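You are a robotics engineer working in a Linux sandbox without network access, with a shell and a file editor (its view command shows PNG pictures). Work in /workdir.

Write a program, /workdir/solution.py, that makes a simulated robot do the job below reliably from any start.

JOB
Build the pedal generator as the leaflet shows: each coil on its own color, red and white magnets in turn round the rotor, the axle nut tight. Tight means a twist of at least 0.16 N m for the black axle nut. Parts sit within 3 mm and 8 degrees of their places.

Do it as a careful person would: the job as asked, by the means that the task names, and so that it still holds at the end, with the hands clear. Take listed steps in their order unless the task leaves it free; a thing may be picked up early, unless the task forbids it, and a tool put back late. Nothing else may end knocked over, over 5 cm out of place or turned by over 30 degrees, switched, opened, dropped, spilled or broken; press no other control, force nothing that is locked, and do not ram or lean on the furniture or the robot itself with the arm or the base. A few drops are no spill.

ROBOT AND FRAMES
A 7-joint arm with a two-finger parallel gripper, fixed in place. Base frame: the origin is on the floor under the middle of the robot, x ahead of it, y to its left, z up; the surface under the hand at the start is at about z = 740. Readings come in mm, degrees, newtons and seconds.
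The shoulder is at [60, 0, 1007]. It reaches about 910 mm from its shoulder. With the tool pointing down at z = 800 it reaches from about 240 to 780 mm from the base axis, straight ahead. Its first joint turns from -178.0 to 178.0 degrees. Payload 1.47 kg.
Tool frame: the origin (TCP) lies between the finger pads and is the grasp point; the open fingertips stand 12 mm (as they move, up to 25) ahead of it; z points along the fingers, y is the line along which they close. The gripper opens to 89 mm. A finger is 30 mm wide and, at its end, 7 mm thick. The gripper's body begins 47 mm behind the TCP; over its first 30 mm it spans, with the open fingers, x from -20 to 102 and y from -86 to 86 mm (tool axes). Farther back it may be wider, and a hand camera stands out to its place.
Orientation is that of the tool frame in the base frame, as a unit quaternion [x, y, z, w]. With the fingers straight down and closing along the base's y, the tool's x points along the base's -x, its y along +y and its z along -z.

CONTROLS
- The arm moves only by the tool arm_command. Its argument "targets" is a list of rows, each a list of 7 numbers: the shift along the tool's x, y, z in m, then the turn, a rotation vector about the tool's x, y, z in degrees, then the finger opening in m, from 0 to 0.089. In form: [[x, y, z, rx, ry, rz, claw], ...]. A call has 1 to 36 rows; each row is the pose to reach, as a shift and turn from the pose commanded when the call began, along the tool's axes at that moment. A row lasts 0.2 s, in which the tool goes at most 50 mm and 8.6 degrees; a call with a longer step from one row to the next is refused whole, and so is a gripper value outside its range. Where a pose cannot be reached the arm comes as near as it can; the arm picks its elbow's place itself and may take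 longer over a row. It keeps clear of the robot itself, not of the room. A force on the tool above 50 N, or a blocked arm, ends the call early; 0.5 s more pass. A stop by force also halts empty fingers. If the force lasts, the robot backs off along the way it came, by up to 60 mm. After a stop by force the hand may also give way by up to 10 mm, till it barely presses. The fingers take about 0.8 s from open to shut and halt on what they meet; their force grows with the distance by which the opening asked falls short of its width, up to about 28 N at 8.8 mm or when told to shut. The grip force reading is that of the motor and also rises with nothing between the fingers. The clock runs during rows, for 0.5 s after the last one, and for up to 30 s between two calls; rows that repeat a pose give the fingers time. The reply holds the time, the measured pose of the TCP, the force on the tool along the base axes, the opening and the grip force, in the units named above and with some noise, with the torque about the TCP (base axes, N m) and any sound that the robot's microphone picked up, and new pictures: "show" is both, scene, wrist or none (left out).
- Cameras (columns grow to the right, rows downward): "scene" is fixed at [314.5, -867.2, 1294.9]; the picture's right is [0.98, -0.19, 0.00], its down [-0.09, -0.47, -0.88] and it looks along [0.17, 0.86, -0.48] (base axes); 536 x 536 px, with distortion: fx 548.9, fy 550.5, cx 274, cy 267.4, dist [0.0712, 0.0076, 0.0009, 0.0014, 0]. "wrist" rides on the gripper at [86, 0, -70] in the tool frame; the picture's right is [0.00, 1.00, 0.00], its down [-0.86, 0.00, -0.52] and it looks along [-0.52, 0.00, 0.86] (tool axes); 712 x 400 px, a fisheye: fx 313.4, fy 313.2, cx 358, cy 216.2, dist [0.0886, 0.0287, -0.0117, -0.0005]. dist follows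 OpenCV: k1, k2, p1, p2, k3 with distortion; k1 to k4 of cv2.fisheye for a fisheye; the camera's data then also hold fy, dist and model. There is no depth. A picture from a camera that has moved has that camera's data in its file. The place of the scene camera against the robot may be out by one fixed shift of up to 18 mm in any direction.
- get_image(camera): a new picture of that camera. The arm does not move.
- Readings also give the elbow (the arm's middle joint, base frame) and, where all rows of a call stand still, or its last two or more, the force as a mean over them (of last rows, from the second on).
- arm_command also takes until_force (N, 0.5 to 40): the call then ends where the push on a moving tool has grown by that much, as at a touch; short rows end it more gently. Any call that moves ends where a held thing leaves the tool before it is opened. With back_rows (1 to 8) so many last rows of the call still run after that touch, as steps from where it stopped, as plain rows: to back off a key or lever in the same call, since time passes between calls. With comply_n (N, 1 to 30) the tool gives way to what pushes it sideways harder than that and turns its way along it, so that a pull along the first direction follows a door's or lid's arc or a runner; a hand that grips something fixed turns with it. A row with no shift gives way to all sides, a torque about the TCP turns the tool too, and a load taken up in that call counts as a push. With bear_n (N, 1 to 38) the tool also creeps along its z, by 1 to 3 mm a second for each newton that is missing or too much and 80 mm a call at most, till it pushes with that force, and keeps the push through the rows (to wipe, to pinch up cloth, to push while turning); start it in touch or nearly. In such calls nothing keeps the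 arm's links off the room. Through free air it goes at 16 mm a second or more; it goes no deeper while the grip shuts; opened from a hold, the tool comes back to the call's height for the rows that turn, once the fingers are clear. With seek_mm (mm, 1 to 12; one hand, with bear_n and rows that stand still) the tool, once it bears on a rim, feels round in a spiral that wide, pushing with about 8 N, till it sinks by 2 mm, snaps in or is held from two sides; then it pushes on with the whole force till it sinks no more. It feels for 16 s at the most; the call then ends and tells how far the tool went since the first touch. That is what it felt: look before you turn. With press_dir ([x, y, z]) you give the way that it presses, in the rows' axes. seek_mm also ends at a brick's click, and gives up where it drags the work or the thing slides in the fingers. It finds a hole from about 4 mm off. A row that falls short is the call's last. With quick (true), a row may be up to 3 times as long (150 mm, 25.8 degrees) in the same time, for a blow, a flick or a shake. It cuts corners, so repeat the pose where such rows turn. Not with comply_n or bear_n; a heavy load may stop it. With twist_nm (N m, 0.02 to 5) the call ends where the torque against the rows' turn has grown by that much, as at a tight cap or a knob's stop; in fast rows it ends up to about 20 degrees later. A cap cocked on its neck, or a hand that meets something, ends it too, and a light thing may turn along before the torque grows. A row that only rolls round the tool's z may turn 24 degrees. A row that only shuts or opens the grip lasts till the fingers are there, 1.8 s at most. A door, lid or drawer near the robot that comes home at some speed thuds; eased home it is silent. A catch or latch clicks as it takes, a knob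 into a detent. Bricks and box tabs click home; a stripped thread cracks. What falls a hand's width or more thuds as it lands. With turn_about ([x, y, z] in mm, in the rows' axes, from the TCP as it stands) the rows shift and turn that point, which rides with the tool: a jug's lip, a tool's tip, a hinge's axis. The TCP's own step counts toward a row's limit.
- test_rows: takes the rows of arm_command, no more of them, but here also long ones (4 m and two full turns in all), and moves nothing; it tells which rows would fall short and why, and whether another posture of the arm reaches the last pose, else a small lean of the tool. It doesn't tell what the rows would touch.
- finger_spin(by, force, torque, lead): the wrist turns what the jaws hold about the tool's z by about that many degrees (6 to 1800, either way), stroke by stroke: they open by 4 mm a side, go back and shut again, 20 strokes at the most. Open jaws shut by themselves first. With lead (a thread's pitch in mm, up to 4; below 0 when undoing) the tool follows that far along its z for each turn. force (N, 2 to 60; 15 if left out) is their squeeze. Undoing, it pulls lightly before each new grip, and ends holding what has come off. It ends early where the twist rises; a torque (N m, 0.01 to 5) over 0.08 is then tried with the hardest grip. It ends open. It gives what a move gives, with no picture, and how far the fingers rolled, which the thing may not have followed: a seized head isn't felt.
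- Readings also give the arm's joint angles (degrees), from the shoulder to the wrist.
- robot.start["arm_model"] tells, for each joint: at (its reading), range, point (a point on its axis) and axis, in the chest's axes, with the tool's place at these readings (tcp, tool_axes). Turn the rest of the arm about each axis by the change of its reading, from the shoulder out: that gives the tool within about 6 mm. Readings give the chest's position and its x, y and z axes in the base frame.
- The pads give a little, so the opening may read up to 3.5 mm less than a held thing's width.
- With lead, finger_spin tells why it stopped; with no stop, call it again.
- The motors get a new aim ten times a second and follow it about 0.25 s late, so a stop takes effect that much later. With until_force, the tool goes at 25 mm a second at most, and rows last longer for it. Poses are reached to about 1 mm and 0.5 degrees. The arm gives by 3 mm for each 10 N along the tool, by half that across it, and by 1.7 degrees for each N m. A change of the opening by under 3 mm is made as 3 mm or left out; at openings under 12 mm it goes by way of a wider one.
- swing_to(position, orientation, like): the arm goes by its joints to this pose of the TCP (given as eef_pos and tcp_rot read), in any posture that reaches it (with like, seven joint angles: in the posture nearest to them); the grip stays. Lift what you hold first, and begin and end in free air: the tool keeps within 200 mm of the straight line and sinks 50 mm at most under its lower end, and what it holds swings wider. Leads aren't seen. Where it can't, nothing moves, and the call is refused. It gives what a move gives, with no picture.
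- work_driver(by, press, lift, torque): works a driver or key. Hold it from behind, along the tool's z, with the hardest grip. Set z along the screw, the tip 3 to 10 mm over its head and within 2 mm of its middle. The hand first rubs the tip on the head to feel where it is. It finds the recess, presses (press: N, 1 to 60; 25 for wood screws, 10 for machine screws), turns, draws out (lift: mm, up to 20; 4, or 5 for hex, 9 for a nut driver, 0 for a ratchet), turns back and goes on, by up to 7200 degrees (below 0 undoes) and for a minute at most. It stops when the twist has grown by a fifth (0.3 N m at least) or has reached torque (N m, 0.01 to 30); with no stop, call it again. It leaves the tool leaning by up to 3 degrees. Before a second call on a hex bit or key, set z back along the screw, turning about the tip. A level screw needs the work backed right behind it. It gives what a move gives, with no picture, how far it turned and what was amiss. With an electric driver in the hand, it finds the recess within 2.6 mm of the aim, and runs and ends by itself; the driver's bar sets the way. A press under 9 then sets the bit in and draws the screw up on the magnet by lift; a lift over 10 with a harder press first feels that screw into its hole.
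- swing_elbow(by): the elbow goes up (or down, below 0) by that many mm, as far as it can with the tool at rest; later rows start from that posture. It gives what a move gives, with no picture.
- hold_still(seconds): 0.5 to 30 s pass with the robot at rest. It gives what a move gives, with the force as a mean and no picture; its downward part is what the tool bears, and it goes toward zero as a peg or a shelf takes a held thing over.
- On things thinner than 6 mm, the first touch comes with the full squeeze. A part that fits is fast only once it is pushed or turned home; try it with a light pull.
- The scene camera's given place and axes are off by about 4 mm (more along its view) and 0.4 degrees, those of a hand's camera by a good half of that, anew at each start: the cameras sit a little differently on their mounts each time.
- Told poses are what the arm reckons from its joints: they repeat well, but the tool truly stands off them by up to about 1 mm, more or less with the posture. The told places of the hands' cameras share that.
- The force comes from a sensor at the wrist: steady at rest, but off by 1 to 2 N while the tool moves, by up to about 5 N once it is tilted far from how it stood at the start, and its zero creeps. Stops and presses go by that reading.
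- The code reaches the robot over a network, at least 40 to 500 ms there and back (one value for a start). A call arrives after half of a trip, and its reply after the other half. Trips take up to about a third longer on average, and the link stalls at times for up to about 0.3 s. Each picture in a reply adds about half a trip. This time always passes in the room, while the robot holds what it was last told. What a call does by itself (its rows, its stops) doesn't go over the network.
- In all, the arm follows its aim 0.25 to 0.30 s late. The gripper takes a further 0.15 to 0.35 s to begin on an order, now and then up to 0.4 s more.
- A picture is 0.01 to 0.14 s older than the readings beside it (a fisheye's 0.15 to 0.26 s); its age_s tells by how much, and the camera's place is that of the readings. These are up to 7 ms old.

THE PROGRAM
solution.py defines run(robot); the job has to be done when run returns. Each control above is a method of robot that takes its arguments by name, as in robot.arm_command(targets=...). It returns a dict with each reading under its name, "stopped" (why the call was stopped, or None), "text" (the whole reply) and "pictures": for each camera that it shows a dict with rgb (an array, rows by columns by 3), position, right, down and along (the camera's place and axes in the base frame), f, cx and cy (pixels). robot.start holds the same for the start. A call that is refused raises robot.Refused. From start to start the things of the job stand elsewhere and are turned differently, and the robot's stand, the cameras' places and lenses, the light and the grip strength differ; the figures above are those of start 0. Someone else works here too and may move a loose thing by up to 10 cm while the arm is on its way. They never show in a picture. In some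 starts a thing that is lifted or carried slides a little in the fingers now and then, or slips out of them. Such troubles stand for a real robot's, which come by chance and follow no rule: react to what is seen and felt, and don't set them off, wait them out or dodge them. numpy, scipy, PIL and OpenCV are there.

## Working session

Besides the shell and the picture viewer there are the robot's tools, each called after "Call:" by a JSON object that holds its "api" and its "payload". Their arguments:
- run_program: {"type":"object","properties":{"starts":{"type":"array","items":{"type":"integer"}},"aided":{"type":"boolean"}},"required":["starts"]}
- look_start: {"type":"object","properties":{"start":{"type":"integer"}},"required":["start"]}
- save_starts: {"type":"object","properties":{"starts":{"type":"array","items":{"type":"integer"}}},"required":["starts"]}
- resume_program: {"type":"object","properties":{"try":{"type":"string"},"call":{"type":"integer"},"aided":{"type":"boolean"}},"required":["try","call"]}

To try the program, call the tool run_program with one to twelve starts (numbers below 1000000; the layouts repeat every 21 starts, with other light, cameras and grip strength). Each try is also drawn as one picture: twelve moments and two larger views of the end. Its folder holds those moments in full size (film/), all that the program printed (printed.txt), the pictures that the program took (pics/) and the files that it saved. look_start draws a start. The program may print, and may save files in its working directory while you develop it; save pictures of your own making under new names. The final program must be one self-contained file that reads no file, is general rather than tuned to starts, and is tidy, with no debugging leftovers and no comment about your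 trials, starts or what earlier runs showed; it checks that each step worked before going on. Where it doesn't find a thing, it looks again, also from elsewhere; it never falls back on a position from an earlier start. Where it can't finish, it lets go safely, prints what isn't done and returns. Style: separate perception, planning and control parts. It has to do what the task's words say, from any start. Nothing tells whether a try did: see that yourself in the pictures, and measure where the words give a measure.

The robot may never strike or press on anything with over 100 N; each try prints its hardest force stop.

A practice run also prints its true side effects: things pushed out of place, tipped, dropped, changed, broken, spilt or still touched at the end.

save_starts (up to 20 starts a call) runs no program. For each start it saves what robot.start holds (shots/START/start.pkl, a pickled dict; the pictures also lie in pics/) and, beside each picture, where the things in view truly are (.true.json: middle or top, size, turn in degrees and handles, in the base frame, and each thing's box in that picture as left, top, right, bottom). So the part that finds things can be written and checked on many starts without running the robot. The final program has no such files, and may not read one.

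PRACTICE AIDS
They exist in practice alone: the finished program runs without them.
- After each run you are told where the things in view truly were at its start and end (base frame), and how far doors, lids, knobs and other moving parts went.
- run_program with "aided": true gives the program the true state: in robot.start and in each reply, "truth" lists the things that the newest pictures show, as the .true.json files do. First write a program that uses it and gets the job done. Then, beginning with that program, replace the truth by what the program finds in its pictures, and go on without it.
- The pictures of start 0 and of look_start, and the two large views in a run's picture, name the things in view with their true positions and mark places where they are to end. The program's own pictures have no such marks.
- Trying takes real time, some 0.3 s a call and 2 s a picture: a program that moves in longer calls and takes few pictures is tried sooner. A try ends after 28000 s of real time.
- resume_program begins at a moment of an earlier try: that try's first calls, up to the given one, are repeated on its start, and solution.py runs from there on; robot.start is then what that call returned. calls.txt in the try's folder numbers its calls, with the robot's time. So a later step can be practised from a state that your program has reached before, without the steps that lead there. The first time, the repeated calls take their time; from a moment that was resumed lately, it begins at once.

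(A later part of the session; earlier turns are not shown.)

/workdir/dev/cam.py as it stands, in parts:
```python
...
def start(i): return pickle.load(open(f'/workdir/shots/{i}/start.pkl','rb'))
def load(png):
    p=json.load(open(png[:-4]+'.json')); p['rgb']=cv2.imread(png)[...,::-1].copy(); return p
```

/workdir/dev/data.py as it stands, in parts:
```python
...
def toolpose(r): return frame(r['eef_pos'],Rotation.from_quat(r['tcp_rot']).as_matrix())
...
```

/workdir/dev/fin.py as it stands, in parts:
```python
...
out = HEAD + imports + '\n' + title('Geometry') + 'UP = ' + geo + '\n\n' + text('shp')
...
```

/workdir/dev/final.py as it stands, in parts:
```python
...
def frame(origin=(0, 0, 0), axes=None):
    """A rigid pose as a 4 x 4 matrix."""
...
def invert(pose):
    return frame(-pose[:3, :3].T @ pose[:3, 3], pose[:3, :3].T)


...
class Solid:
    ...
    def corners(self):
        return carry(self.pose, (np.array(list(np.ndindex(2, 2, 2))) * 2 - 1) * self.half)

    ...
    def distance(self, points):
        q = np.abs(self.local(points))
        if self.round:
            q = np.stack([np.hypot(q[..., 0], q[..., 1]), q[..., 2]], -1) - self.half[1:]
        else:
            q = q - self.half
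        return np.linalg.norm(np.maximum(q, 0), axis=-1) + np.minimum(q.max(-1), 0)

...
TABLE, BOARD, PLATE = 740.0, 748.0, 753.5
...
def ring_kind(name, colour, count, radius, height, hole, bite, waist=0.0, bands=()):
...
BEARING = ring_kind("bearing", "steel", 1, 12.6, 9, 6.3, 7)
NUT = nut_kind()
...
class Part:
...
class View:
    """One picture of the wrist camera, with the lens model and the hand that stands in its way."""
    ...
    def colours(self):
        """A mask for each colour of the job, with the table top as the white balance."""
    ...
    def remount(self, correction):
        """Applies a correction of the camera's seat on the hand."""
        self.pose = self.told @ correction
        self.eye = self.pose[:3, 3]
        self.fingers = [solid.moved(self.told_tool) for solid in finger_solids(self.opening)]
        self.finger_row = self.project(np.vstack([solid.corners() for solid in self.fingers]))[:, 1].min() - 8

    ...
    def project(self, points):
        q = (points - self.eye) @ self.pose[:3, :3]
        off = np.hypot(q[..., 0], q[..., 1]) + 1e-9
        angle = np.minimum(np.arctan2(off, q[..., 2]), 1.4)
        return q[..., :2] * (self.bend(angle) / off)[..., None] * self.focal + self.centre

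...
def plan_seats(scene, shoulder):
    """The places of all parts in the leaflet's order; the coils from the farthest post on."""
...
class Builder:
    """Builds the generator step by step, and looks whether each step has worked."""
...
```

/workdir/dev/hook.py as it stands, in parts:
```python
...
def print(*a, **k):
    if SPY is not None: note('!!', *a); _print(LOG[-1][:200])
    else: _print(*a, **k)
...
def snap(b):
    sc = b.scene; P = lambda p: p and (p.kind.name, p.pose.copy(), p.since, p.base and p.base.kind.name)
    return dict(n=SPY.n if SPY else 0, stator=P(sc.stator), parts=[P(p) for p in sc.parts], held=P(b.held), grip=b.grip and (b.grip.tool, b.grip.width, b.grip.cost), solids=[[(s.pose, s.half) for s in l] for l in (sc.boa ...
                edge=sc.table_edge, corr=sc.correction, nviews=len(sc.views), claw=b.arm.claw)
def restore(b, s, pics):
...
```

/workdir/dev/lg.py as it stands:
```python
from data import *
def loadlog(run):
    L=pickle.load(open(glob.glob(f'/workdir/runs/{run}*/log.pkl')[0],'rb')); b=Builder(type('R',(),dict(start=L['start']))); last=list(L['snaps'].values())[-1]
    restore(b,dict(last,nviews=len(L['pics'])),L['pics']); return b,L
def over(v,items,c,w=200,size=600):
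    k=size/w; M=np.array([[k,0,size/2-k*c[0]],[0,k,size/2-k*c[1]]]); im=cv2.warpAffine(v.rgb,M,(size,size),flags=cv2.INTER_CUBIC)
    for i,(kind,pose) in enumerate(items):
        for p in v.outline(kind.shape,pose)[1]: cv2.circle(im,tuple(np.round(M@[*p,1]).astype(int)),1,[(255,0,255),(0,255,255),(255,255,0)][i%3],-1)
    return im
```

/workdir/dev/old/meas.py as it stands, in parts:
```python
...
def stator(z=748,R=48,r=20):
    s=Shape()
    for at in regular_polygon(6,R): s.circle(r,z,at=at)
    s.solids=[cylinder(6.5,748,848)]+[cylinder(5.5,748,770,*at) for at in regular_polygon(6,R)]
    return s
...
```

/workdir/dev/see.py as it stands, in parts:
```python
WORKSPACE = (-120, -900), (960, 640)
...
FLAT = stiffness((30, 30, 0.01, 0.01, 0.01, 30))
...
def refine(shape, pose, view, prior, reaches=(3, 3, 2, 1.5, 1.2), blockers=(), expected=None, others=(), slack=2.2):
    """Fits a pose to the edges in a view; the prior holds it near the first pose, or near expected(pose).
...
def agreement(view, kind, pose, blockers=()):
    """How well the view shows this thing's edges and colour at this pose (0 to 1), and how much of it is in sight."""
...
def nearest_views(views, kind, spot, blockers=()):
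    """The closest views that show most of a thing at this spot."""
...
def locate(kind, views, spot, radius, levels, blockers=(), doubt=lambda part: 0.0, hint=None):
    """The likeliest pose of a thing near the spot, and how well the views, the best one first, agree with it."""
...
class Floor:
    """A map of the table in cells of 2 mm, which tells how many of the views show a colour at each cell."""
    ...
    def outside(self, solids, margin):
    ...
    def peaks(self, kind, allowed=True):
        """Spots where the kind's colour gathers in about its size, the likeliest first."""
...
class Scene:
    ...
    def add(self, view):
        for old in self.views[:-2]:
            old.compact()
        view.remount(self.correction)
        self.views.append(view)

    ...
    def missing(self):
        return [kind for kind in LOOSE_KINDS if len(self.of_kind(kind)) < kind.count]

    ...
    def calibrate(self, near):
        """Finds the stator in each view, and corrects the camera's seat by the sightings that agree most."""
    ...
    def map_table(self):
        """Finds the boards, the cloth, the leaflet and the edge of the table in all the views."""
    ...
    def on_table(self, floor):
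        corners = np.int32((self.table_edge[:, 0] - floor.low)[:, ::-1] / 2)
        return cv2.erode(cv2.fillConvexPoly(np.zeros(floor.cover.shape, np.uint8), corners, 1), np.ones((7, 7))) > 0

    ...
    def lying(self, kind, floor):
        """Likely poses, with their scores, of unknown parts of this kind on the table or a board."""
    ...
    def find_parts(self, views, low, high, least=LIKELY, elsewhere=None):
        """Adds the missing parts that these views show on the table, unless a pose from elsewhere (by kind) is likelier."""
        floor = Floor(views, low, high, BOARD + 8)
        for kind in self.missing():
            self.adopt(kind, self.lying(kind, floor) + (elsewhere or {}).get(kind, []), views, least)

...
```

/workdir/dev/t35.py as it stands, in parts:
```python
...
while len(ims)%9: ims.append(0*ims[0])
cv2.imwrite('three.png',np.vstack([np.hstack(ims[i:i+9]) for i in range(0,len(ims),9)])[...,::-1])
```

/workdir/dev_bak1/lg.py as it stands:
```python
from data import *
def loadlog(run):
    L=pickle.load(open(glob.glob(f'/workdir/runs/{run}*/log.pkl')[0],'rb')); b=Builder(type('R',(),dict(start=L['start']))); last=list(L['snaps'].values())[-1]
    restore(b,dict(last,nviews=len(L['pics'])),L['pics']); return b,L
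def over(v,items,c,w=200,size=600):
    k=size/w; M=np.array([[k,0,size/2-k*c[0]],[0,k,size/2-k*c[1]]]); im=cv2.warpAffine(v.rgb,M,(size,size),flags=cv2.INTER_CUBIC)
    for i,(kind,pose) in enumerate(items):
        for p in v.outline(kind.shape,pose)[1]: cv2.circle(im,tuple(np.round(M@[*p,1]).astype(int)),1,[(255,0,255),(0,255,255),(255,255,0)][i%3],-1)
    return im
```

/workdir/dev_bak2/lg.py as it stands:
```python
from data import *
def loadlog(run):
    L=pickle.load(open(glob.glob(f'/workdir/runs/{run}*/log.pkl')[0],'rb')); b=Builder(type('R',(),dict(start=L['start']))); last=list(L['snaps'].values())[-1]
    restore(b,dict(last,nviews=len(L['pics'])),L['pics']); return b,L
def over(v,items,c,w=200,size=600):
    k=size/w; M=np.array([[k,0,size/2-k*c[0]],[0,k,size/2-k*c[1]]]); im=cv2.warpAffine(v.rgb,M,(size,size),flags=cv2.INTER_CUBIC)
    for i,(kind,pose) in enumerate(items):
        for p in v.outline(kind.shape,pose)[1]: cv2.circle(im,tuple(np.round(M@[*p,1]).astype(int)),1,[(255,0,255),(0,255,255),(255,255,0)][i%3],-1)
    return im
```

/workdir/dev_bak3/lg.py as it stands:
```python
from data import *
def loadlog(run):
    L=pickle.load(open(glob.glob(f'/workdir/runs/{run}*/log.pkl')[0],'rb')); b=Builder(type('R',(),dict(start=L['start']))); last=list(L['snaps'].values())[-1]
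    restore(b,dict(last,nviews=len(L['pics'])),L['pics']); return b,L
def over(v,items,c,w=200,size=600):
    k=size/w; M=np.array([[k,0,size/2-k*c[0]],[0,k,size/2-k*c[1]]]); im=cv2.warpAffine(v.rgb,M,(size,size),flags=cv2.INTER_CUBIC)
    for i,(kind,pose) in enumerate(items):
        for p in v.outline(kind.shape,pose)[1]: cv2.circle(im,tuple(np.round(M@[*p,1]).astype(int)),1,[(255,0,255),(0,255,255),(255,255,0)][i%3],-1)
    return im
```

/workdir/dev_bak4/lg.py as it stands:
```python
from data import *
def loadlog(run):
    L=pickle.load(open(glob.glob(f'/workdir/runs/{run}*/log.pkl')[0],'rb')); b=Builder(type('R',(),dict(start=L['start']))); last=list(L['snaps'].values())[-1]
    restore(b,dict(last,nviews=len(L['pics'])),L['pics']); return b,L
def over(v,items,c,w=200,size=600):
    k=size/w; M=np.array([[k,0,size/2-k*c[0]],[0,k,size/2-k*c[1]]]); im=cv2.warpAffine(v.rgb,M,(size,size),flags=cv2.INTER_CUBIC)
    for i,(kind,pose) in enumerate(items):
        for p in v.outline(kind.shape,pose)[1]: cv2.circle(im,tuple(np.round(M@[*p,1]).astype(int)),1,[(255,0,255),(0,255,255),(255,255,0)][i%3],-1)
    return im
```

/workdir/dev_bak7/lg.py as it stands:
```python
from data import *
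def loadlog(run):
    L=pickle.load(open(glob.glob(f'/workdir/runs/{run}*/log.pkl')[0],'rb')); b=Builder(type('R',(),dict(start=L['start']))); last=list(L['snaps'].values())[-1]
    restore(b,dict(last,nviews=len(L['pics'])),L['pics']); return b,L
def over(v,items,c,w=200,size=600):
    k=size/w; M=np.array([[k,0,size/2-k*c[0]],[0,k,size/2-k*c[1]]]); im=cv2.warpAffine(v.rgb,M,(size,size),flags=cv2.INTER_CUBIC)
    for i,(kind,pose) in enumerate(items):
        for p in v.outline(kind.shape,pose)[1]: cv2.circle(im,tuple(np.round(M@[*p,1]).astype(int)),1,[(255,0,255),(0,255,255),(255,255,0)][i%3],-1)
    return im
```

```bash
cd /workdir/dev; cat plan.py; cat arm.py
```

```text
TRAVEL_FLOOR = TABLE + AXLE_TOP + 12    # nothing of the hand or its load goes lower on the way
HAND_BODY = [box((-24, -54, -77), (24, 54, -47)), box((-39, -54, -160), (39, 54, -77)), box((-58, -17, -116), (-34, 17, -75)),
             box((24, -19, -97), (105, 19, -54)), cylinder(46, -280, -160)]


@cache
def hand_points(opening):
    """Points on the hand, and the clearance that each is to keep."""
    fingers = finger_solids(opening)
    tips = np.vstack([solid.surface(3.5) for solid in fingers[0::4]])
    shafts = np.vstack([solid.surface(6) for solid in fingers[1::4]])
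    rest = np.vstack([solid.surface(9) for solid in fingers[2::4] + fingers[3::4] + HAND_BODY])
    return np.vstack([tips, shafts, rest]), np.r_[np.full(len(tips), 1.2), np.full(len(shafts), 2.0), np.full(len(rest), 4.0)]


@cache
def hand_corners(opening):
    points = hand_points(opening)[0]
    return points[ConvexHull(points).vertices]


def clear(points, margins, solids):
    if (points[:, 2] - margins).min() < TABLE:
        return False
    low, high = points.min(0), points.max(0)
    for solid in solids:
        if np.linalg.norm(np.clip(solid.pose[:3, 3], low, high) - solid.pose[:3, 3]) < np.linalg.norm(solid.half) + 5:
            if (solid.distance(points) < margins).any():
                return False
    return True


def hand_clear(tool, opening, solids, leeway=0.0):
    points, margins = hand_points(round(opening))
    return clear(carry(tool, points), margins - leeway, solids)


def way_out(tool):
    """The direction, as near to straight up as can be, in which open fingers slide off a thing."""
    return unit(UP - tool[:3, 1] * tool[2, 1])


def raised(tool, opening, floor, direction=UP, load=()):
    """The tool, moved along the direction till the hand and its load (points, tool frame) are just above the floor."""
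    lowest = carry(tool, np.vstack([hand_corners(round(opening)), *load]))[:, 2].min()
    return frame(direction * (floor - lowest) / direction[2]) @ tool


@dataclass
class Grip:
    """How the fingers take a part: the tool's pose in the part's frame, and the width between them."""
    tool: np.ndarray
    width: float
    cost: float = 0.0

    @property
    def straight(self):
        return angle_between(self.tool[:3, 2], -UP) < 7


def straight_grips(kind):
    """Grips along the part's axis, as it is to be put in its place."""
    def grip(bite, aside):
        return Grip(shift(aside, 0, kind.height - bite + fingertip(kind.width)) @ hand_axes(0), kind.width,
                    abs(aside) / 4 + (kind.bite - bite) / 2)

    bites = [bite for bite in kind.bite - np.array([0, 1, 2.5, 4.5]) if bite > 5.5]
    asides = (0, 3, -3) if kind is NUT or not kind.small else (0, 4, -4, 8, -8)
    return sorted((grip(bite, aside) for bite in bites for aside in asides), key=lambda one: one.cost)


@cache
def leaning_grips(kind):
    """Grips from all round a line of closing, to fetch a part from afar or to set it upright."""
    length = {ROTOR: kind.bite + 2, NUT: kind.height - NUT_COLLAR}.get(kind, kind.height)
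    leans = range(-180, 180, 15) if kind in (*MAGNETS, NUT) else (0, 8, -8, 16, -16, 24, -24, 32, -32, 40, -40, 50, -50, 60, -60, 75, -75)
    if kind in MAGNETS:
        sides = [(np.eye(4), 14, 11, 8.5), (turn("z", 90), 22, 7, 8.5), (turn("x", 90), 17, 11, 7)]
    else:
        sides = [(np.eye(4), kind.width, 0, length / 2)] + [(turn("x", 90), length, 8, 8)] * (kind.small and length > kind.radius)
    grips = []
    for side, width, across, along in sides:
        patch = np.mgrid[-across:across:11j, 0:0:1j, -along:along:15j].reshape(3, -1).T
        for lean in leans:
            for aside in (0, 5, -5, 9, -9, 13, -13):
                for depth in np.arange(along - 1.5, -5, -2):
                    tool = hand_axes(0, lean) @ shift(aside, 0, depth - fingertip(width))
                    x, _, z = carry(invert(tool), patch).T
                    held = np.mean((np.abs(x) < 15) & (z < fingertip(width)))
                    tool = shift(z=kind.height - length / 2) @ side @ tool
                    free = not kind.skirt or carry(tool, hand_corners(round(width)))[:, 2].min() > kind.skirt + 1.5
                    if free and held > (0.2 if kind.small else 0.4):
                        grips.append(Grip(tool, width, 1 / held + abs(aside) / 10))
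    return grips


def like_poses(kind, pose):
    """The poses of the part that the fingers can't tell from this one."""
    if kind.symmetry:
        spins = range(0, 360, 180 if kind in MAGNETS else 60 if kind is ROTOR else 15)
    else:
        spins = azimuth(pose[2, :2]) + np.arange(0, 360, 15)
    poses = [pose @ turn("z", spin) for spin in spins]
    if kind.reversible:
        poses += [one @ shift(z=kind.height) @ turn("y", 180) for one in poses]
    return [one for one in poses if one[2, 2] > -0.5 or not kind.reversible]


def rocked_poses(part):
    """The part tipped a little to each side, as the fingers will tip it if they take it askew."""
    rocks = [frame(part.centre + 2 * UP) @ turn((*axis, 0), 15) @ frame(-part.centre) for axis in regular_polygon(8, 1)]
    return [pose for rock in rocks for pose in like_poses(part.kind, rock @ part.pose)]


@dataclass
class Transfer:
    """A planned way to take a part: the grip, the tool's pose for it and how far the fingers open."""
    grip: Grip
    pick: np.ndarray
    gap: float


@dataclass(eq=False)
class Seat:
    """A part's place: its pose on the stator or the rotor, and how far above that it meets its post, pocket or hub."""
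    kind: Kind
    base: Kind
    pose: np.ndarray
    entry: float
    drop: float = 0.0       # from how high it is let slide, where the fingers have no room

    @property
    def symmetry(self):
        """In how many turns the part fits; 0 if in any."""
        return self.kind.symmetry if self.base is ROTOR else 0


def plan_seats(scene, shoulder):
    """The places of all parts in the leaflet's order; the coils from the farthest post on."""
    inward = carry(invert(scene.stator.pose), shoulder)[:2]
    posts = sorted(zip(POSTS, scene.ring_colours()), key=lambda one: one[0] @ inward)
    plate, rotor = PLATE - TABLE, PLATE - TABLE + SLEEVE.height
    seats = [Seat(COILS[colour], STATOR, shift(*post, plate), POST_HEIGHT) for post, colour in posts]
    seats += [Seat(SLEEVE, STATOR, shift(z=plate), AXLE_TOP - plate, 13), Seat(ROTOR, STATOR, shift(z=rotor), AXLE_TOP - rotor)]
    seats += [Seat(MAGNETS[k % 2], ROTOR, turn("z", 45 * k) @ shift(POCKET_RADIUS, 0, POCKET_FLOOR), POCKET_DEPTH) for k in range(8)]
    cover, bearing = POCKET_FLOOR + RED_MAGNET.height - 0.6, rotor + HUB_TOP
    seats += [Seat(kind, ROTOR, shift(z=z), HUB_TOP - z) for kind, z in ((COVER, cover), (PULLEY, cover + COVER.height))]
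    return seats + [Seat(kind, STATOR, shift(z=z), AXLE_TOP - z) for kind, z in ((BEARING, bearing), (NUT, bearing + BEARING.height))]


@dataclass
class LeadIn:
    """How a close-fitting part is led in: tipped so that one corner or side dips in, slid to the wall there, and set upright."""
    pivot: np.ndarray
    tip: np.ndarray         # a rotation vector in degrees
    offsets: np.ndarray     # sideways: as it dips in, once it has slid, and once it is upright
    by_touch: bool = False  # whether the slide goes on till the wall is felt

    def pose(self, stage, depth):
        """The part's pose against its pose at the entry; stage 0 is dipped in, 1 slid, 2 upright and 3 back in the middle."""
        x, y = (np.interp(stage, range(4), [*column, 0]) for column in self.offsets.T)
        tipped = nudge(shift(*self.pivot), np.r_[0, 0, 0, np.radians(self.tip) * np.clip(2 - stage, 0, 1)])
        return shift(x, y, -depth) @ tipped @ shift(*-self.pivot)


def lead_ins(kind):
    """The ways to lead a part in; none for those that have play or a chamfer to guide them."""
    if kind in MAGNETS:
        offsets = np.array([(-1.7, -1.7), (1.0, 1.0), (1.0, 2.3)])
        return [LeadIn(np.array([11 * x, 7 * y]), np.array([-10 * y, 7 * x, 0]), offsets * (x, y))
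                for x, y in ((1, 1), (-1, -1), (1, -1), (-1, 1))]
    flats = regular_polygon(6, 1, 30) if kind in (COVER, PULLEY) else []
    return [LeadIn(16.3 * flat, 8 * np.cross(UP, (*flat, 0)), np.outer((3.8, -0.3, -1.8), flat), True) for flat in flats]


class Planner:
    def __init__(self, kinematics, scene):
        self.kinematics, self.scene = kinematics, scene
        self.round = 0          # how often the present seat has been tried; later rounds vary the grips
        self.failures = []      # the tool poses of picks that have failed

    def reach_costs(self, tools, width):
        """How awkward each tool pose is for the arm (infinite if it is out of reach), and the wrist's roll there."""
        above = [raised(tool, width, TRAVEL_FLOOR + 10, way_out(tool)) for tool in tools]
        joints, reached, points = self.kinematics.solve(np.array([*tools, *above]))
        reached &= points[:, 3:, 2].min(1) > TABLE + 95
        for solid in self.scene.fixtures:
            reached &= solid.distance(points[:, 3:]).min(1) > 65
        reached &= np.abs(joints[:, 6]) < np.degrees(self.kinematics.limits[6, 1]) - 6
        rolls = joints[:len(tools), 6]
        return np.where(reached.reshape(2, -1).all(0), (rolls / 130) ** 4, np.inf), rolls

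    def options(self, poses, grip, known, leeway=0.0):
        """The tool poses for the grip on these poses of a part that are in reach: (cost, roll, index), cheapest first."""
        tools = poses @ grip.tool
        fair = (tools[:, 2, 2] < -0.35) & (np.abs(tools[:, 2, 1]) < 0.7)
        fair &= (hand_corners(round(grip.width)) @ tools[:, 2, :3].T).min(0) + tools[:, 2, 3] > TABLE + 1.2 - leeway
        keys = {k: (k, grip.tool[:3, :3].tobytes()) for k in np.flatnonzero(fair)}
        new = [k for k in keys if keys[k] not in known]
        if new:
            known.update(zip([keys[k] for k in new], zip(*self.reach_costs(tools[new], grip.width))))
        return sorted((known[key][0] + 2 * abs(tools[k, 2, 1]), known[key][1], k) for k, key in keys.items() if known[key][0] < np.inf)

    @staticmethod
    def opens_freely(tool, width, gap, solids, leeway=0.0):
        """Whether the hand, opened to the gap, gets to this pose and shuts there without touching anything else."""
        out = way_out(tool)
        return all(hand_clear(frame(out * back) @ tool, opening, solids, leeway)
                   for back, opening in ((0, width), (0, gap), (12, gap), (30, gap), (60, gap), (110, gap)))

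    def regret(self, tool):
        """A cost for a pick that is much like one that has failed."""
        return 1.5 * sum(np.linalg.norm(tool[:3, 3] - one[:3, 3]) < 15 and abs(tool[:3, 1] @ one[:3, 1]) > 0.85 for one in self.failures)

    def transfer(self, part, origins, grips, goals, goal_costs):
        """The best way to take the part at one of the origins with one of the grips and put it at one of the goals, or None."""
        solids, wide = (self.scene.solids([part], margin) for margin in (0, 3))
        approaches = [(14, wide, 0), (8, wide, 0.5), (7, solids, 1.2)]      # the fingers' slack, what to keep off, and the cost
        origins, chance = np.array(origins), np.random.default_rng(self.round)
        known_picks, known_places, best, least = {}, {}, None, np.inf

        def price(grip):
            steepest = [-(poses @ grip.tool)[:, 2, 2].min() for poses in (origins, goals)]
            own = grip.cost + np.clip(self.round - 2, 0, 2) * chance.random()
            return own + sum(np.arccos(np.clip(steepest, -1, 1))) if min(steepest) > 0.35 else np.inf

        for cost, grip in sorted(((price(grip), grip) for grip in grips), key=lambda one: one[0]):
            if cost + 0.3 >= least or cost == np.inf:
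                break
            picks = self.options(origins, grip, known_picks)
            places = sorted(self.options(goals, grip, known_places), key=lambda one: one[0] + goal_costs[one[2]]) if picks else []
            for place_cost, roll, k in places:
                place_cost += cost + goal_costs[k]
                if place_cost < least and self.opens_freely(goals[k] @ grip.tool, grip.width, grip.width + 4, solids):
                    tries = [(place_cost + own + abs(turned - roll) / 400 + extra, origins[j] @ grip.tool, grip.width + slack, near)
                             for own, turned, j in picks for slack, near, extra in approaches]
                    for total, pick, gap, near in sorted(tries, key=lambda one: one[0]):
                        total += self.regret(pick)
                        if total < least and self.opens_freely(pick, grip.width, gap, near):
                            least, best = total, Transfer(grip, pick, gap)
                    break
        return best

    def spare_spots(self, part):
        """Two spots of bare table within easy reach."""
        scene, shoulder = self.scene, self.kinematics.shoulder
        sector = shift(*shoulder[:2], TABLE + 4) @ turn("z", azimuth(scene.stator.centre - shoulder))
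        radii, bearings = np.mgrid[280:640:15, -1.1:1.1:0.04].reshape(2, -1)
        spots = carry(sector, np.c_[radii * np.cos(bearings), radii * np.sin(bearings), 0 * radii])
        rooms = [solid.distance(spots) + 20 * (solid in scene.boards) for solid in scene.solids(without=[part])]
        rooms.append([cv2.pointPolygonTest(scene.table_edge, tuple(spot[:2]), True) for spot in spots])
        room = np.min(rooms, 0) - part.kind.radius
        cost = np.abs(radii - 430) / 10 + np.linalg.norm(spots - part.centre, axis=1) / 40 - np.minimum(room, 60)
        first = spots[cost.argmin()]
        return first, spots[np.where(np.linalg.norm(spots - first, axis=1) > 120, cost, np.inf).argmin()]

    def spare_goals(self, part):
        """Poses at spare spots with their costs: first upright ones, then ones on the side with the top to the robot."""
        kind, spots = part.kind, self.spare_spots(part)
        tips = [("y", 0)] + [(axis, tip) for axis in ("xy" if kind in MAGNETS else "y") for tip in (15, -15) if part.tilt > 50]
        upright = [(turn("z", spin) @ turn(axis, tip), abs(tip) / 12) for spin in range(0, 360, 30) for axis, tip in tips]
        lying = [(turn("z", bearing) @ turn("y", -90) @ turn("z", spin), abs(abs(bearing) - 60) / 40)
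                 for bearing in range(-90, 91, 30) for spin in range(0, 360, 90)]
        for attitudes in (upright, lying):
            goals = [resting(kind, frame(spot) @ turn("z", azimuth(spot - self.kinematics.shoulder)) @ attitude @ shift(z=-kind.height / 2), TABLE)
                     for spot in spots for attitude, _ in attitudes]
            yield np.array(goals), np.array([cost + 0.5 * second for second in (0, 1) for _, cost in attitudes])

    def seat_goals(self, seat):
        """The poses in which a part may be let go at its seat, and their costs: a magnet is best seen from outside."""
        kind, pose = seat.kind, frame(UP * seat.drop) @ self.scene.base(seat.base).pose @ seat.pose
        spins = np.arange(0, 360, 360 // seat.symmetry if seat.symmetry else 15)
        return np.array([pose @ turn("z", spin) for spin in spins]), 1.5 * (spins > 0) * (kind in MAGNETS)

    def fetch(self, parts, seat):
        """One of the parts and a way to take it: straight to the seat if that can be done, else to a spare spot."""
        for part in parts:
            if part.tilt < 50 or part.kind.reversible:
                if transfer := self.transfer(part, like_poses(part.kind, part.pose), straight_grips(part.kind), *self.seat_goals(seat)):
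                    return part, transfer
        for askew, part in product((False, True), parts):
            origins = rocked_poses(part) if askew else like_poses(part.kind, part.pose)
            for goals, costs in self.spare_goals(part):
                if transfer := self.transfer(part, origins, leaning_grips(part.kind), goals, costs):
                    return part, transfer
        return None, None

    def place(self, grip, choices, roll):
        """A tool pose that brings a part in this grip to a goal of the first choice (goals, costs) that has one, or None."""
        solids = self.scene.solids()
        for (goals, costs), leeway in product(choices, (0, 1.5)):
            options = self.options(goals, grip, {}, leeway)
            for _, k in sorted((cost + costs[k] + abs(turned - roll) / 400, k) for cost, turned, k in options):
                if self.opens_freely(goals[k] @ grip.tool, grip.width, grip.width + 4, solids, leeway):
                    return goals[k] @ grip.tool

    def lead_ins(self, kind, entry, grip):
        """The ways to lead the held part in at this entry that the arm reaches."""
        ways = lead_ins(kind)
        reached = self.kinematics.solve([entry @ way.pose(0, 0) @ grip.tool for way in ways])[1] if ways else []
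        return [way for way, fine in zip(ways, reached) if fine] or ways

    def route(self, start, end, roll, opening, load=()):
        """Poses on a clear way between two raised poses, with the wrist rolling by about this much."""
        shoulder = self.kinematics.shoulder * (1, 1, 0)
        least = min(340, *(np.linalg.norm((pose[:3, 3] - shoulder)[:2]) for pose in (start, end)))
        for pull, lift in ((0, 0), (40, 30), (90, 60), (150, 120)):
            poses = glide(start, end, 45 - pull / 6, roll)
            for k, pose in enumerate(poses[:-1]):
                outward, bulge = (pose[:3, 3] - shoulder) * (1, 1, 0), np.sin(np.pi * (k + 1) / len(poses))
                radius = max(least, np.linalg.norm(outward) - pull * bulge)
                pose = frame(unit(outward) * radius - outward + UP * lift * bulge) @ pose
                lifted = raised(pose, opening, TRAVEL_FLOOR - 2, load=load)
                poses[k] = lifted if lifted[2, 3] > pose[2, 3] else pose
            if all(hand_clear(pose, opening, self.scene.fixtures) for pose in poses[:-1]):
                break
        return poses
WIDE = 89.0


def hand_axes(bearing, lean=0.0):
    """Fingers down, the camera on the side of this bearing; a positive lean tips the fingers that way."""
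    return turn("z", bearing) @ turn("x", 180) @ turn("y", lean)


class Kinematics:
    """The arm's joints, to tell in advance which poses it reaches and in what posture."""

    def __init__(self, start):
        model, chest = start["arm_model"], np.array(start["chest position"], float)
        self.rest, self.limits = np.radians(model["at"]), np.radians(model["range"])
        self.points, self.axes = np.array(model["point"]) + chest, unit(np.array(model["axis"], float))
        self.tcp = np.array(model["tcp"]) + chest
        self.tool = Rotation.from_matrix(np.array(model["tool_axes"]).T).as_matrix()
        self.shoulder = self.points[0]

    def forward(self, joints):
        rotation, offset = np.tile(np.eye(3), (len(joints), 1, 1)), np.zeros((len(joints), 3))
        points, axes = [], []
        for point, axis, angle in zip(self.points, self.axes, (joints - self.rest).T):
            points.append(rotation @ point + offset)
            axes.append(rotation @ axis)
            rotation = rotation @ Rotation.from_rotvec(np.outer(angle, axis)).as_matrix()
            offset = points[-1] - rotation @ point
        return rotation @ self.tcp + offset, rotation @ self.tool, np.stack(points, 1), np.stack(axes, 1)

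    def solve(self, poses):
        """Elbow-up postures for the poses: joint angles (degrees), whether each is reached, and the joints' places."""
        poses = np.reshape(poses, (-1, 4, 4))
        goal, goal_axes = poses[:, :3, 3], poses[:, :3, :3]
        wrist = goal - 250 * goal_axes[:, :, 2] - self.shoulder
        joints = np.tile(np.radians([0.0, 10, 0, 90, 0, 80, 0]), (len(poses), 1))
        joints[:, 0] = np.arctan2(wrist[:, 1], wrist[:, 0])
        rest = self.forward(joints)[1].transpose(0, 2, 1) @ goal_axes
        joints[:, 6] = np.arctan2(rest[:, 1, 0] - rest[:, 0, 1], rest[:, 0, 0] + rest[:, 1, 1])
        low, high = (self.limits[:6] + np.radians([8, -8])).T
        low[3], high[3] = np.radians([30, 162])
        for _ in range(25):
            tcp, tool, points, axes = self.forward(joints)
            error = np.hstack([(goal - tcp) / 300, Rotation.from_matrix(goal_axes @ tool.transpose(0, 2, 1)).as_rotvec()])
            jacobian = np.concatenate([np.cross(axes, tcp[:, None] - points) / 300, axes], 2)
            jacobian[:, 2] = 0
            step = (jacobian @ np.linalg.solve(jacobian.transpose(0, 2, 1) @ jacobian + 1e-3 * np.eye(6), error[..., None]))[..., 0]
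            joints += step * np.minimum(1, 0.4 / (np.abs(step).max(1, keepdims=True) + 1e-9))
            joints[:, :6] = np.clip(joints[:, :6], low, high)
        return wrap(np.degrees(joints)), np.linalg.norm(error, axis=1) < 0.003, points


def swing_and_twist(start, end, near=0.0):
    """The turn between two poses as a tilt (rotation vector) and a roll about the tool's z (degrees, nearest to `near`)."""
    axis = np.cross(start[:3, 2], end[:3, 2])
    tilt = unit(axis) * np.radians(angle_between(start[:3, 2], end[:3, 2]))
    rest = (cv2.Rodrigues(tilt)[0] @ start[:3, :3]).T @ end[:3, :3]
    return tilt, near + wrap(azimuth(rest[:, 0]) - near)


def glide(start, end, stride=45.0, roll_near=0.0):
    """Poses on the straight way from start to end, each within one row's reach of the last."""
    tilt, roll = swing_and_twist(start, end, roll_near)
    way, lean = end[:3, 3] - start[:3, 3], np.degrees(np.linalg.norm(tilt))
    count = int(max(1, np.ceil(np.linalg.norm(way) / stride), np.ceil(lean / 7)))
    room = np.sqrt((8.2 * count) ** 2 - lean ** 2)
    spins = int(np.ceil(max(abs(roll) - room, 0) / 23))
    apart = np.sign(roll) * min(abs(roll), 23 * spins)

    def at(share, rolled):
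        return nudge(start, np.r_[way, tilt] * share) @ turn("z", (roll - apart) * share + rolled)

    half = count // 2
    return ([at(k / count, 0) for k in range(1, half + 1)]
            + [at(half / count, apart * k / spins) for k in range(1, spins + 1)]
            + [at(k / count, apart) for k in range(half + 1, count + 1)])


def within_row(start, end):
    step = difference(invert(start) @ end, np.eye(4))
    rolls_only = np.linalg.norm(step[:3]) < 0.01 and np.linalg.norm(step[3:5]) < 1e-4
    return np.linalg.norm(step[:3]) < 49 and np.degrees(np.linalg.norm(step[3:])) < (23.5 if rolls_only else 8.4)
```

Call:
{"api": "save_starts", "payload": {"starts": [81]}}

```text
shots/81: start.pkl, pics/000_scene.true.json, pics/000_wrist.true.json
```

```bash
cd /workdir/dev; cat data.py; sed -n 245,275p ../runs/045_start81/calls.txt | tr '\n' ';'; cat shp.py
```

```text
import pickle,glob,sys,time
for f in ('geo','shp','cat','vw','see','arm','plan','ctl','job','hook'): exec(compile(open(f'/workdir/dev/{f}.py').read(),f'/workdir/dev/{f}.py','exec'))
np.set_printoptions(suppress=True,precision=2,linewidth=170)
def toolpose(r): return frame(r['eef_pos'],Rotation.from_quat(r['tcp_rot']).as_matrix())
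RUNS={int(p.split('start')[1].split('/')[0]):p for p in sorted(glob.glob('/workdir/runs/00[67]_*/log.pkl'))}
def survey(s):
    L=pickle.load(open(RUNS[s],'rb')); T={}
    for r,p in L:
        for t in r['truth']: T[(t['name'],tuple(t['centre']))]=t
    return [View(p,toolpose(r),r['gripper_width']) for r,p in L],list(T.values())
245 476.1 s arm_command;246 478.9 s arm_command;247 480.2 s arm_command;248 481.8 s arm_command;249 483.4 s arm_command;250 486.0 s arm_command;251 488.2 s arm_command;252 490.5 s arm_command;253 496.1 s arm_command;254 499.2 s arm_command;255 500.6 s arm_command;256 502.1 s arm_command;257 503.7 s arm_command;258 505.5 s arm_command;259 507.8 s arm_command;260 510.0 s arm_command;261 515.7 s arm_command;262 518.0 s arm_command;263 520.2 s arm_command;264 522.5 s arm_command;265 524.5 s arm_command;266 526.6 s arm_command;267 528.8 s arm_command;268 531.0 s arm_command;269 533.3 s arm_command;270 538.8 s arm_command;271 541.1 s arm_command;272 543.3 s arm_command;273 570.5 s arm_command;274 572.8 s arm_command;275 575.0 s arm_command;class Shape:
    """A thing's solids, and its edges as samples: point, tangent and the normals of the two faces that meet there."""

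    def __init__(self, spacing=2.5):
        self.spacing, self.solids = spacing, []
        self.edges, self.smooth = np.zeros((0, 4, 3)), np.zeros(0, bool)

    def add_edges(self, *columns, smooth=False):
        edges = np.stack(np.broadcast_arrays(*columns), 1)
        self.edges, self.smooth = np.vstack([self.edges, edges]), np.r_[self.smooth, [smooth] * len(edges)]

    def circle(self, radius, z, face=UP, rim=False, at=(0, 0)):
        """A circle on a flat face, or (rim) between that face and a barrel."""
        count = int(np.clip(2 * np.pi * radius / self.spacing, 16, 72))
        out = np.c_[regular_polygon(count, 1), np.zeros(count)]
        self.add_edges(out * radius + (*at, z), np.cross(UP, out), face, out if rim else face)

    def line(self, start, end, face, other, smooth=False):
        count = max(3, int(np.linalg.norm(end - start) / self.spacing))
        along = np.linspace(0, 1, count + 2)[1:-1, None]
        self.add_edges(start + along * (end - start), unit(end - start), face, other, smooth=smooth)

    def outline(self, corners, z, face=UP, rim=False):
        corners = np.c_[corners, np.full(len(corners), z)]
        for start, end in zip(corners, np.roll(corners, -1, 0)):
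            self.line(start, end, face, unit(np.cross(end - start, UP)) if rim else face)

    def walls(self, corners, z0, z1, smooth=False):
        flat = np.c_[corners, np.zeros(len(corners))]
        sides = unit(np.cross(np.roll(flat, -1, 0) - flat, UP))
        for corner, side, other in zip(flat, sides, np.roll(sides, 1, 0)):
            self.line(corner + z0 * UP, corner + z1 * UP, side, other, smooth)

    def band(self, radius, z):
        """A line round a barrel; its short normals make it count only where it is seen squarely."""
        out = np.c_[regular_polygon(18, 1), np.zeros(18)]
        self.add_edges(out * radius + (0, 0, z), np.cross(UP, out), 0.3 * out, 0.3 * out)

    def barrel(self, radius, z0, z1, foot=True, waist=0.0):
        self.solids.append(cylinder(radius, z0, z1))
        self.circle(radius, z1, UP, True)
        if foot:
            self.circle(radius, z0, -UP, True)
        if z1 - z0 > 5:
            self.walls(regular_polygon(40, radius - waist), z0, z1, smooth=True)

    def include(self, other, pose):
        """Adds another shape at this pose."""
        edges = other.edges @ pose[:3, :3].T
        edges[:, 0] += pose[:3, 3]
        self.edges, self.smooth = np.vstack([self.edges, edges]), np.r_[self.smooth, other.smooth]
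        self.solids += [solid.moved(pose) for solid in other.solids]

    def facing(self, eyes):
        """Which edge samples are turned to each eye (in the shape's frame); smooth walls count where they graze."""
        sight = unit(eyes[..., None, :] - self.edges[:, 0])
        one, other = (sight * self.edges[:, 2]).sum(-1), (sight * self.edges[:, 3]).sum(-1)
        grazed = (one * other < 0) & (np.abs(sight[..., 2]) < 0.95)
        return np.where(self.smooth, grazed, np.maximum(one, other) > 0.17)

    def visible(self, eye):
        points, tangents = self.edges[self.facing(eye), :2].transpose(1, 0, 2)
        if len(self.solids) > 1:
            seen = ~np.any([solid.hides(points, eye, -0.5) for solid in self.solids], 0)
            points, tangents = points[seen], tangents[seen]
        return points, tangents
```

```bash
cd /workdir/dev; cat > pics.py <<'E'
from lg import *
import json
def picviews(run, start, nums=None):
    S=pickle.load(open(f'/workdir/shots/{start}/start.pkl','rb')); t0=toolpose(S); p0=S['pictures']['wrist']
    cam=lambda p: frame(p['position'],Rotation.from_matrix(np.array([p[k] for k in ('right','down','along')]).T).as_matrix())
    seat=invert(t0)@cam(p0); out={}
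    for f in sorted(glob.glob(f'/workdir/runs/{run}/pics/*_wrist.png')):
        n=int(f.split('/')[-1].split('_')[0])
        if nums is None or n in nums:
            p=json.load(open(f[:-4]+'.json')); p['rgb']=cv2.imread(f)[...,::-1].copy(); out[n]=View(p,cam(p)@invert(seat),89.)
    return S,out
E
cat > t40.py <<'E'
from pics import *
S,V=picviews('045_start81',81,range(0,14))
b=Builder(type('R',(),dict(start=S))); sc=b.scene
for n in [0,1,2,4,5,6,8,9,10,12,13]: sc.add(V[n])
print(sc.calibrate(np.array([550,35,740.]))); sc.map_table(); sc.find_parts(sc.views[-10:],*WORKSPACE)
print(sc.stator.centre, sc.missing())
for p in sc.parts: print(p.kind.name,p.centre,p.tilt)
for s in sc.fixtures+sc.boards: print(s.corners().round(0).tolist())
pickle.dump(snap(b),open('s81.pkl','wb'))
E
python3 t40.py
```

```text
True
[551.58  33.54 746.75] [Kind(name='bearing', colour='steel', count=1, radius=12.6, height=9, shape=<data.Shape object at 0x7f6d0caea6c0>, width=25.2, bite=7, symmetry=0, reversible=True, tilts=(0, 15, 30, 45, 90), skirt=0.0)]
rotor [658.59 328.25 773.7 ] 0.00015487463356166146
cover [ 679.74 -287.41  753.5 ] 0.00011788570632262075
pulley [ 711.61 -137.11  756.  ] 0.00012242947379963916
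blue coil [505.05 358.08 758.  ] 0.0001147206216063991
blue coil [571.03 165.95 758.  ] 0.00011547426651963955
green coil [500.74 255.85 758.  ] 0.00011462527268708057
green coil [472.94 151.13 755.46] 25.736710182443613
yellow coil [556.16 280.28 758.  ] 0.0001148730152595998
yellow coil [498.41 207.6  758.  ] 0.00012189244749298606
red magnet [ 601.3  -100.15  756.5 ] 0.00011468249155163221
red magnet [ 443.38 -305.08  750.8 ] 90.00000793436423
red magnet [ 547.84 -302.75  756.5 ] 0.00011502520701092387
red magnet [ 503.78 -241.47  756.5 ] 0.00011469520297835621
nut [ 609.05 -148.42  755.45] 0.00011530370349013472
sleeve [646.16 225.97 758.85] 0.00011516453943477305
white magnet [526.03 -73.54 748.5 ] 0.00011498400830201757
white magnet [ 563.46 -172.4   756.5 ] 0.0001155247553525793
white magnet [ 373.91 -177.72  748.5 ] 0.00011474921083262365
white magnet [ 419.88 -146.29  748.5 ] 0.00011509489430710924
[[531.0, 455.0, 720.0], [531.0, 455.0, 790.0], [521.0, 624.0, 720.0], [521.0, 624.0, 790.0], [770.0, 469.0, 720.0], [770.0, 469.0, 790.0], [760.0, 638.0, 720.0], [760.0, 638.0, 790.0]]
[[705.0, -215.0, 608.0], [931.0, -215.0, 1031.0], [707.0, 229.0, 608.0], [932.0, 229.0, 1031.0], [970.0, -215.0, 467.0], [1196.0, -216.0, 891.0], [972.0, 229.0, 467.0], [1197.0, 228.0, 891.0]]
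[[723.0, -349.0, 720.0], [723.0, -349.0, 748.0], [459.0, -345.0, 720.0], [459.0, -345.0, 748.0], [727.0, -96.0, 720.0], [727.0, -96.0, 748.0], [463.0, -92.0, 720.0], [463.0, -92.0, 748.0]]
[[729.0, 146.0, 720.0], [729.0, 146.0, 748.0], [458.0, 158.0, 720.0], [458.0, 158.0, 748.0], [741.0, 400.0, 720.0], [741.0, 400.0, 748.0], [470.0, 412.0, 720.0], [470.0, 412.0, 748.0]]
```

```bash
cd /workdir/dev; cat > t41.py <<'E'
from pics import *
S,V=picviews('045_start81',81,range(284,326))
b=Builder(type('R',(),dict(start=S))); s=pickle.load(open('s81.pkl','rb')); restore(b,s,[]); sc=b.scene
sc.parts=[p for p in sc.parts if p.kind is NUT]
for n in V: V[n].remount(sc.correction)
P=np.array([760,150,753.])
ims=[]
for n in (286,290,291,293,294,299,300,301,302,309,312,322):
    v=V[n]; c=v.project(P); im=over(v,[],c,90,270); st=cv2.warpAffine(v.colours['steel']*255,np.array([[3,0,135-3*c[0]],[0,3,135-3*c[1]]]),(270,270)); br=cv2.warpAffine(v.colours['brass']*255,np.array([[3,0,135-3*c[0]],[0,3,135-3*c[1]]]),(270,270))
    cv2.putText(im,str(n),(2,14),0,0.5,(255,0,0),1); ims.append(np.vstack([im,np.dstack([np.maximum(st,br),st,st])]))
cv2.imwrite('three.png',np.vstack([np.hstack(ims[i:i+6]) for i in range(0,len(ims),6)])[...,::-1])
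views=[V[n] for n in (299,300,301,302)]
for v in views: sc.add(v)
floor=Floor(views,P-250,P+250,BOARD+8)
known=[solid for part in (sc.stator,*sc.parts) for solid in part.solids]
allowed=sc.on_table(floor)&floor.outside(known,4)&floor.outside(sc.fixtures,14)
print([s.distance(P[None]) for s in sc.fixtures])
print(np.array(floor.peaks(BEARING,allowed)))
for pose,score in sc.lying(BEARING,floor): print(Part(BEARING,pose).centre,Part(BEARING,pose).tilt,score)
nv=nearest_views(views,BEARING,P); pose,score=locate(BEARING,nv,P,12,(TABLE,BOARD),(),sc.doubt); print('at truth',Part(BEARING,pose).centre,Part(BEARING,pose).tilt,score,[agreement(v,BEARING,pose) for v in nv])
E
python3 t41.py
```

```text
[array([317.98]), array([20.97])]
[[570. -56. 756.]
 [546. -74. 756.]
 [510. -66. 756.]
 [758. 150. 756.]
 [942. 298. 756.]
 [948. 384. 756.]
 [858. 252. 756.]
 [944. 276. 756.]
 [548. -52. 756.]]
[558.63 -64.09 752.6 ] 89.99999974507023 0.15618181505500192
[540.33 -67.7  752.6 ] 90.00000333435173 0.3869711535829127
[495.09 -86.89 744.94] 8.246348613364052 0.36227289007064734
[761.78 148.38 752.6 ] 89.99999887567742 0.3029743689856873
[947.15 304.53 752.6 ] 89.99999975245288 0.08622404068847973
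[955.31 391.25 752.6 ] 90.00000079805741 0.11546849018388028
[869.51 251.81 752.6 ] 89.99999976098904 0.10164993598006626
[951.55 276.35 744.5 ] 0.00011459665254114654 0.07500564359119868
[540.22 -67.78 752.6 ] 90.00000316556168 0.38976695526894706
at truth [761.77 148.39 752.6 ] 89.99999862376306 0.3032918914114883 [(np.float64(0.4140667656907555), 1.0), (np.float64(0.20832868133415267), 1.0), (np.float64(0.18552521463467825), 1.0)]
```

View /workdir/dev/three.png

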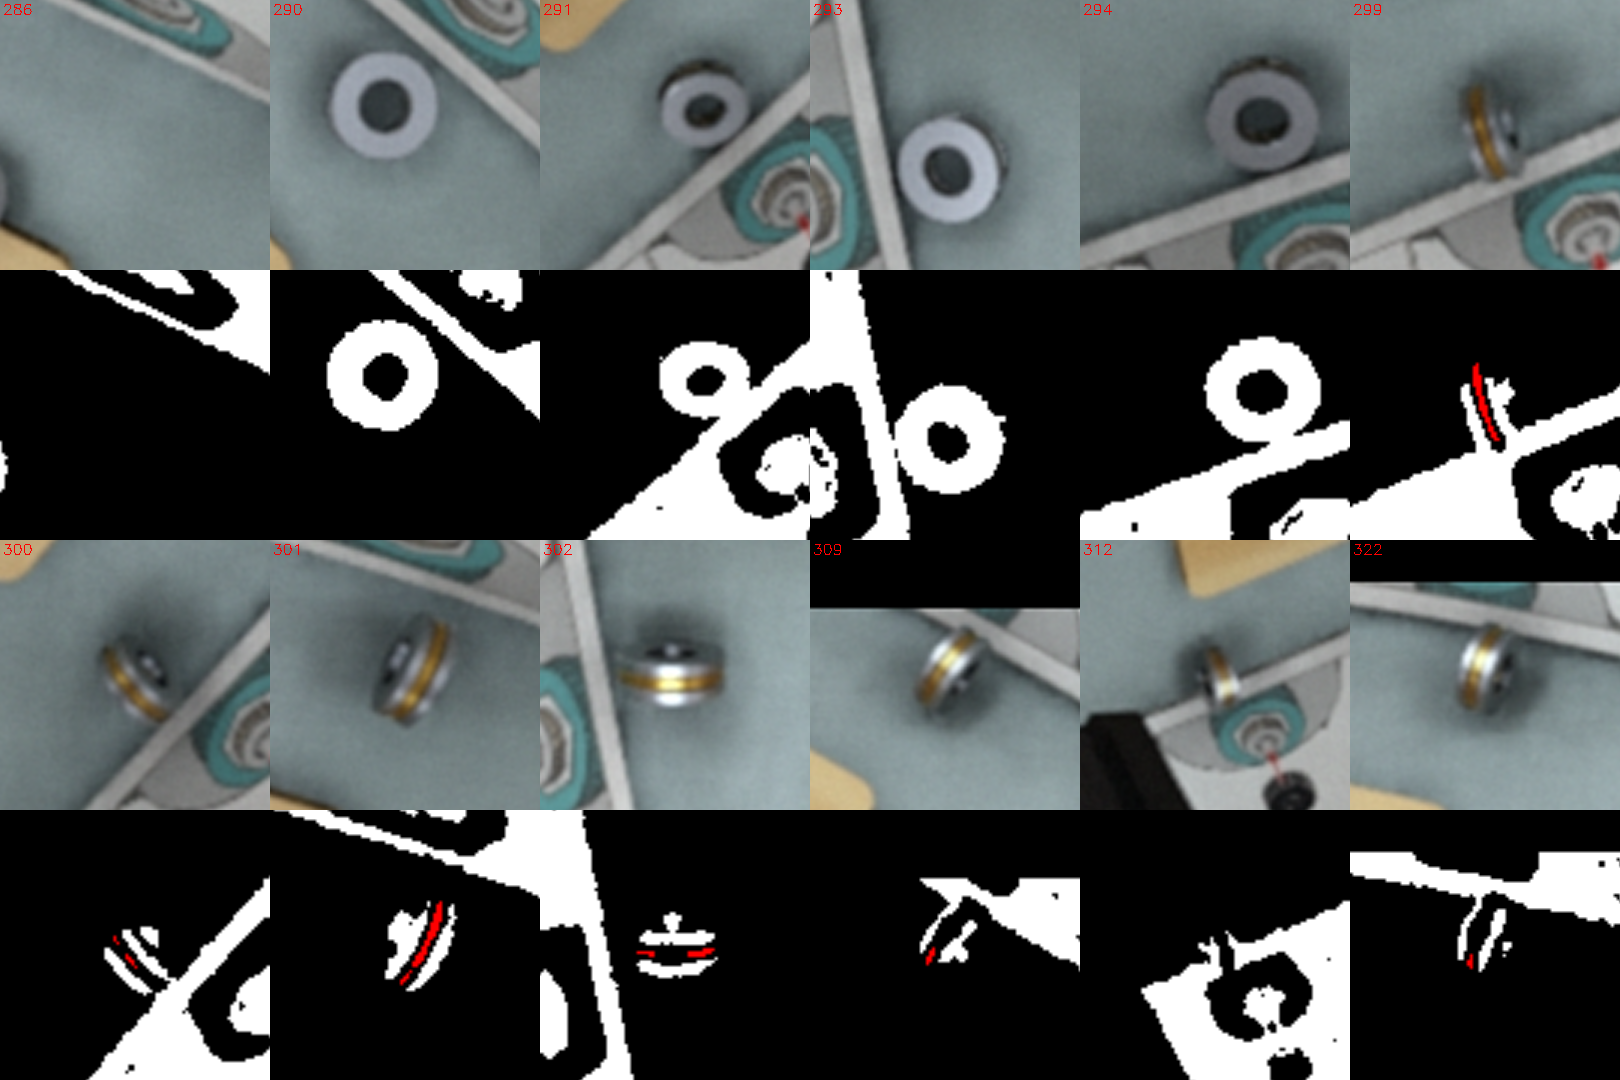

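```bash
cd /workdir/dev; cat > t42.py <<'E'
from pics import *
S,V=picviews('045_start81',81,range(284,420))
b=Builder(type('R',(),dict(start=S))); s=pickle.load(open('s81.pkl','rb')); restore(b,s,[]); sc=b.scene
for n in V: V[n].remount(sc.correction)
P=np.array([760,150,753.])
pose0,score=locate(BEARING,[V[302],V[301],V[300]],P,12,(TABLE,BOARD),(),sc.doubt)
pickle.dump(pose0,open('b81.pkl','wb'))
ns=(299,300,301,302,309,322)
for bands in [(),(2.6,6.4),(2.8,6.2),(3,6),(3.2,5.8),(3.4,5.6)]:
    K=ring_kind('bearing','steel',1,12.6,9,6.3,7,0,bands); out=[]
    for n in ns:
        p=refine(K.shape,pose0,V[n],FLAT); out.append(agreement(V[n],K,p)[0])
    p,sco=locate(K,[V[302],V[301],V[300]],P,12,(TABLE,BOARD),(),sc.doubt)
    print(bands,np.array(out),Part(K,p).centre,Part(K,p).tilt,'%.2f'%sco)
K=ring_kind('bearing','steel',1,12.6,9,6.3,7,0,(3,6))
ims=[over(V[n],[(K,refine(K.shape,pose0,V[n],FLAT))],V[n].project(P),55,500) for n in ns]
cv2.imwrite('three.png',np.vstack([np.hstack(ims[i:i+3]) for i in range(0,len(ims),3)])[...,::-1])
seats=plan_seats(sc,b.shoulder) if 0 else None
E
python3 t42.py
```

```text
() [0.27 0.32 0.42 0.33 0.36 0.33] [760.88 148.77 752.6 ] 89.99999166884265 0.35
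(2.6, 6.4) [0.27 0.36 0.44 0.35 0.37 0.33] [760.87 148.79 752.6 ] 89.9999864205825 0.39
(2.8, 6.2) [0.25 0.37 0.42 0.35 0.36 0.33] [760.86 148.71 752.6 ] 89.99998571784126 0.37
(3, 6) [0.23 0.33 0.4  0.34 0.34 0.33] [760.89 148.69 752.6 ] 89.99998890547367 0.35
(3.2, 5.8) [0.23 0.32 0.37 0.32 0.34 0.32] [760.89 148.69 752.6 ] 89.99999381128009 0.33
(3.4, 5.6) [0.24 0.3  0.35 0.32 0.32 0.3 ] [760.89 148.76 752.6 ] 89.99999567158197 0.31
```

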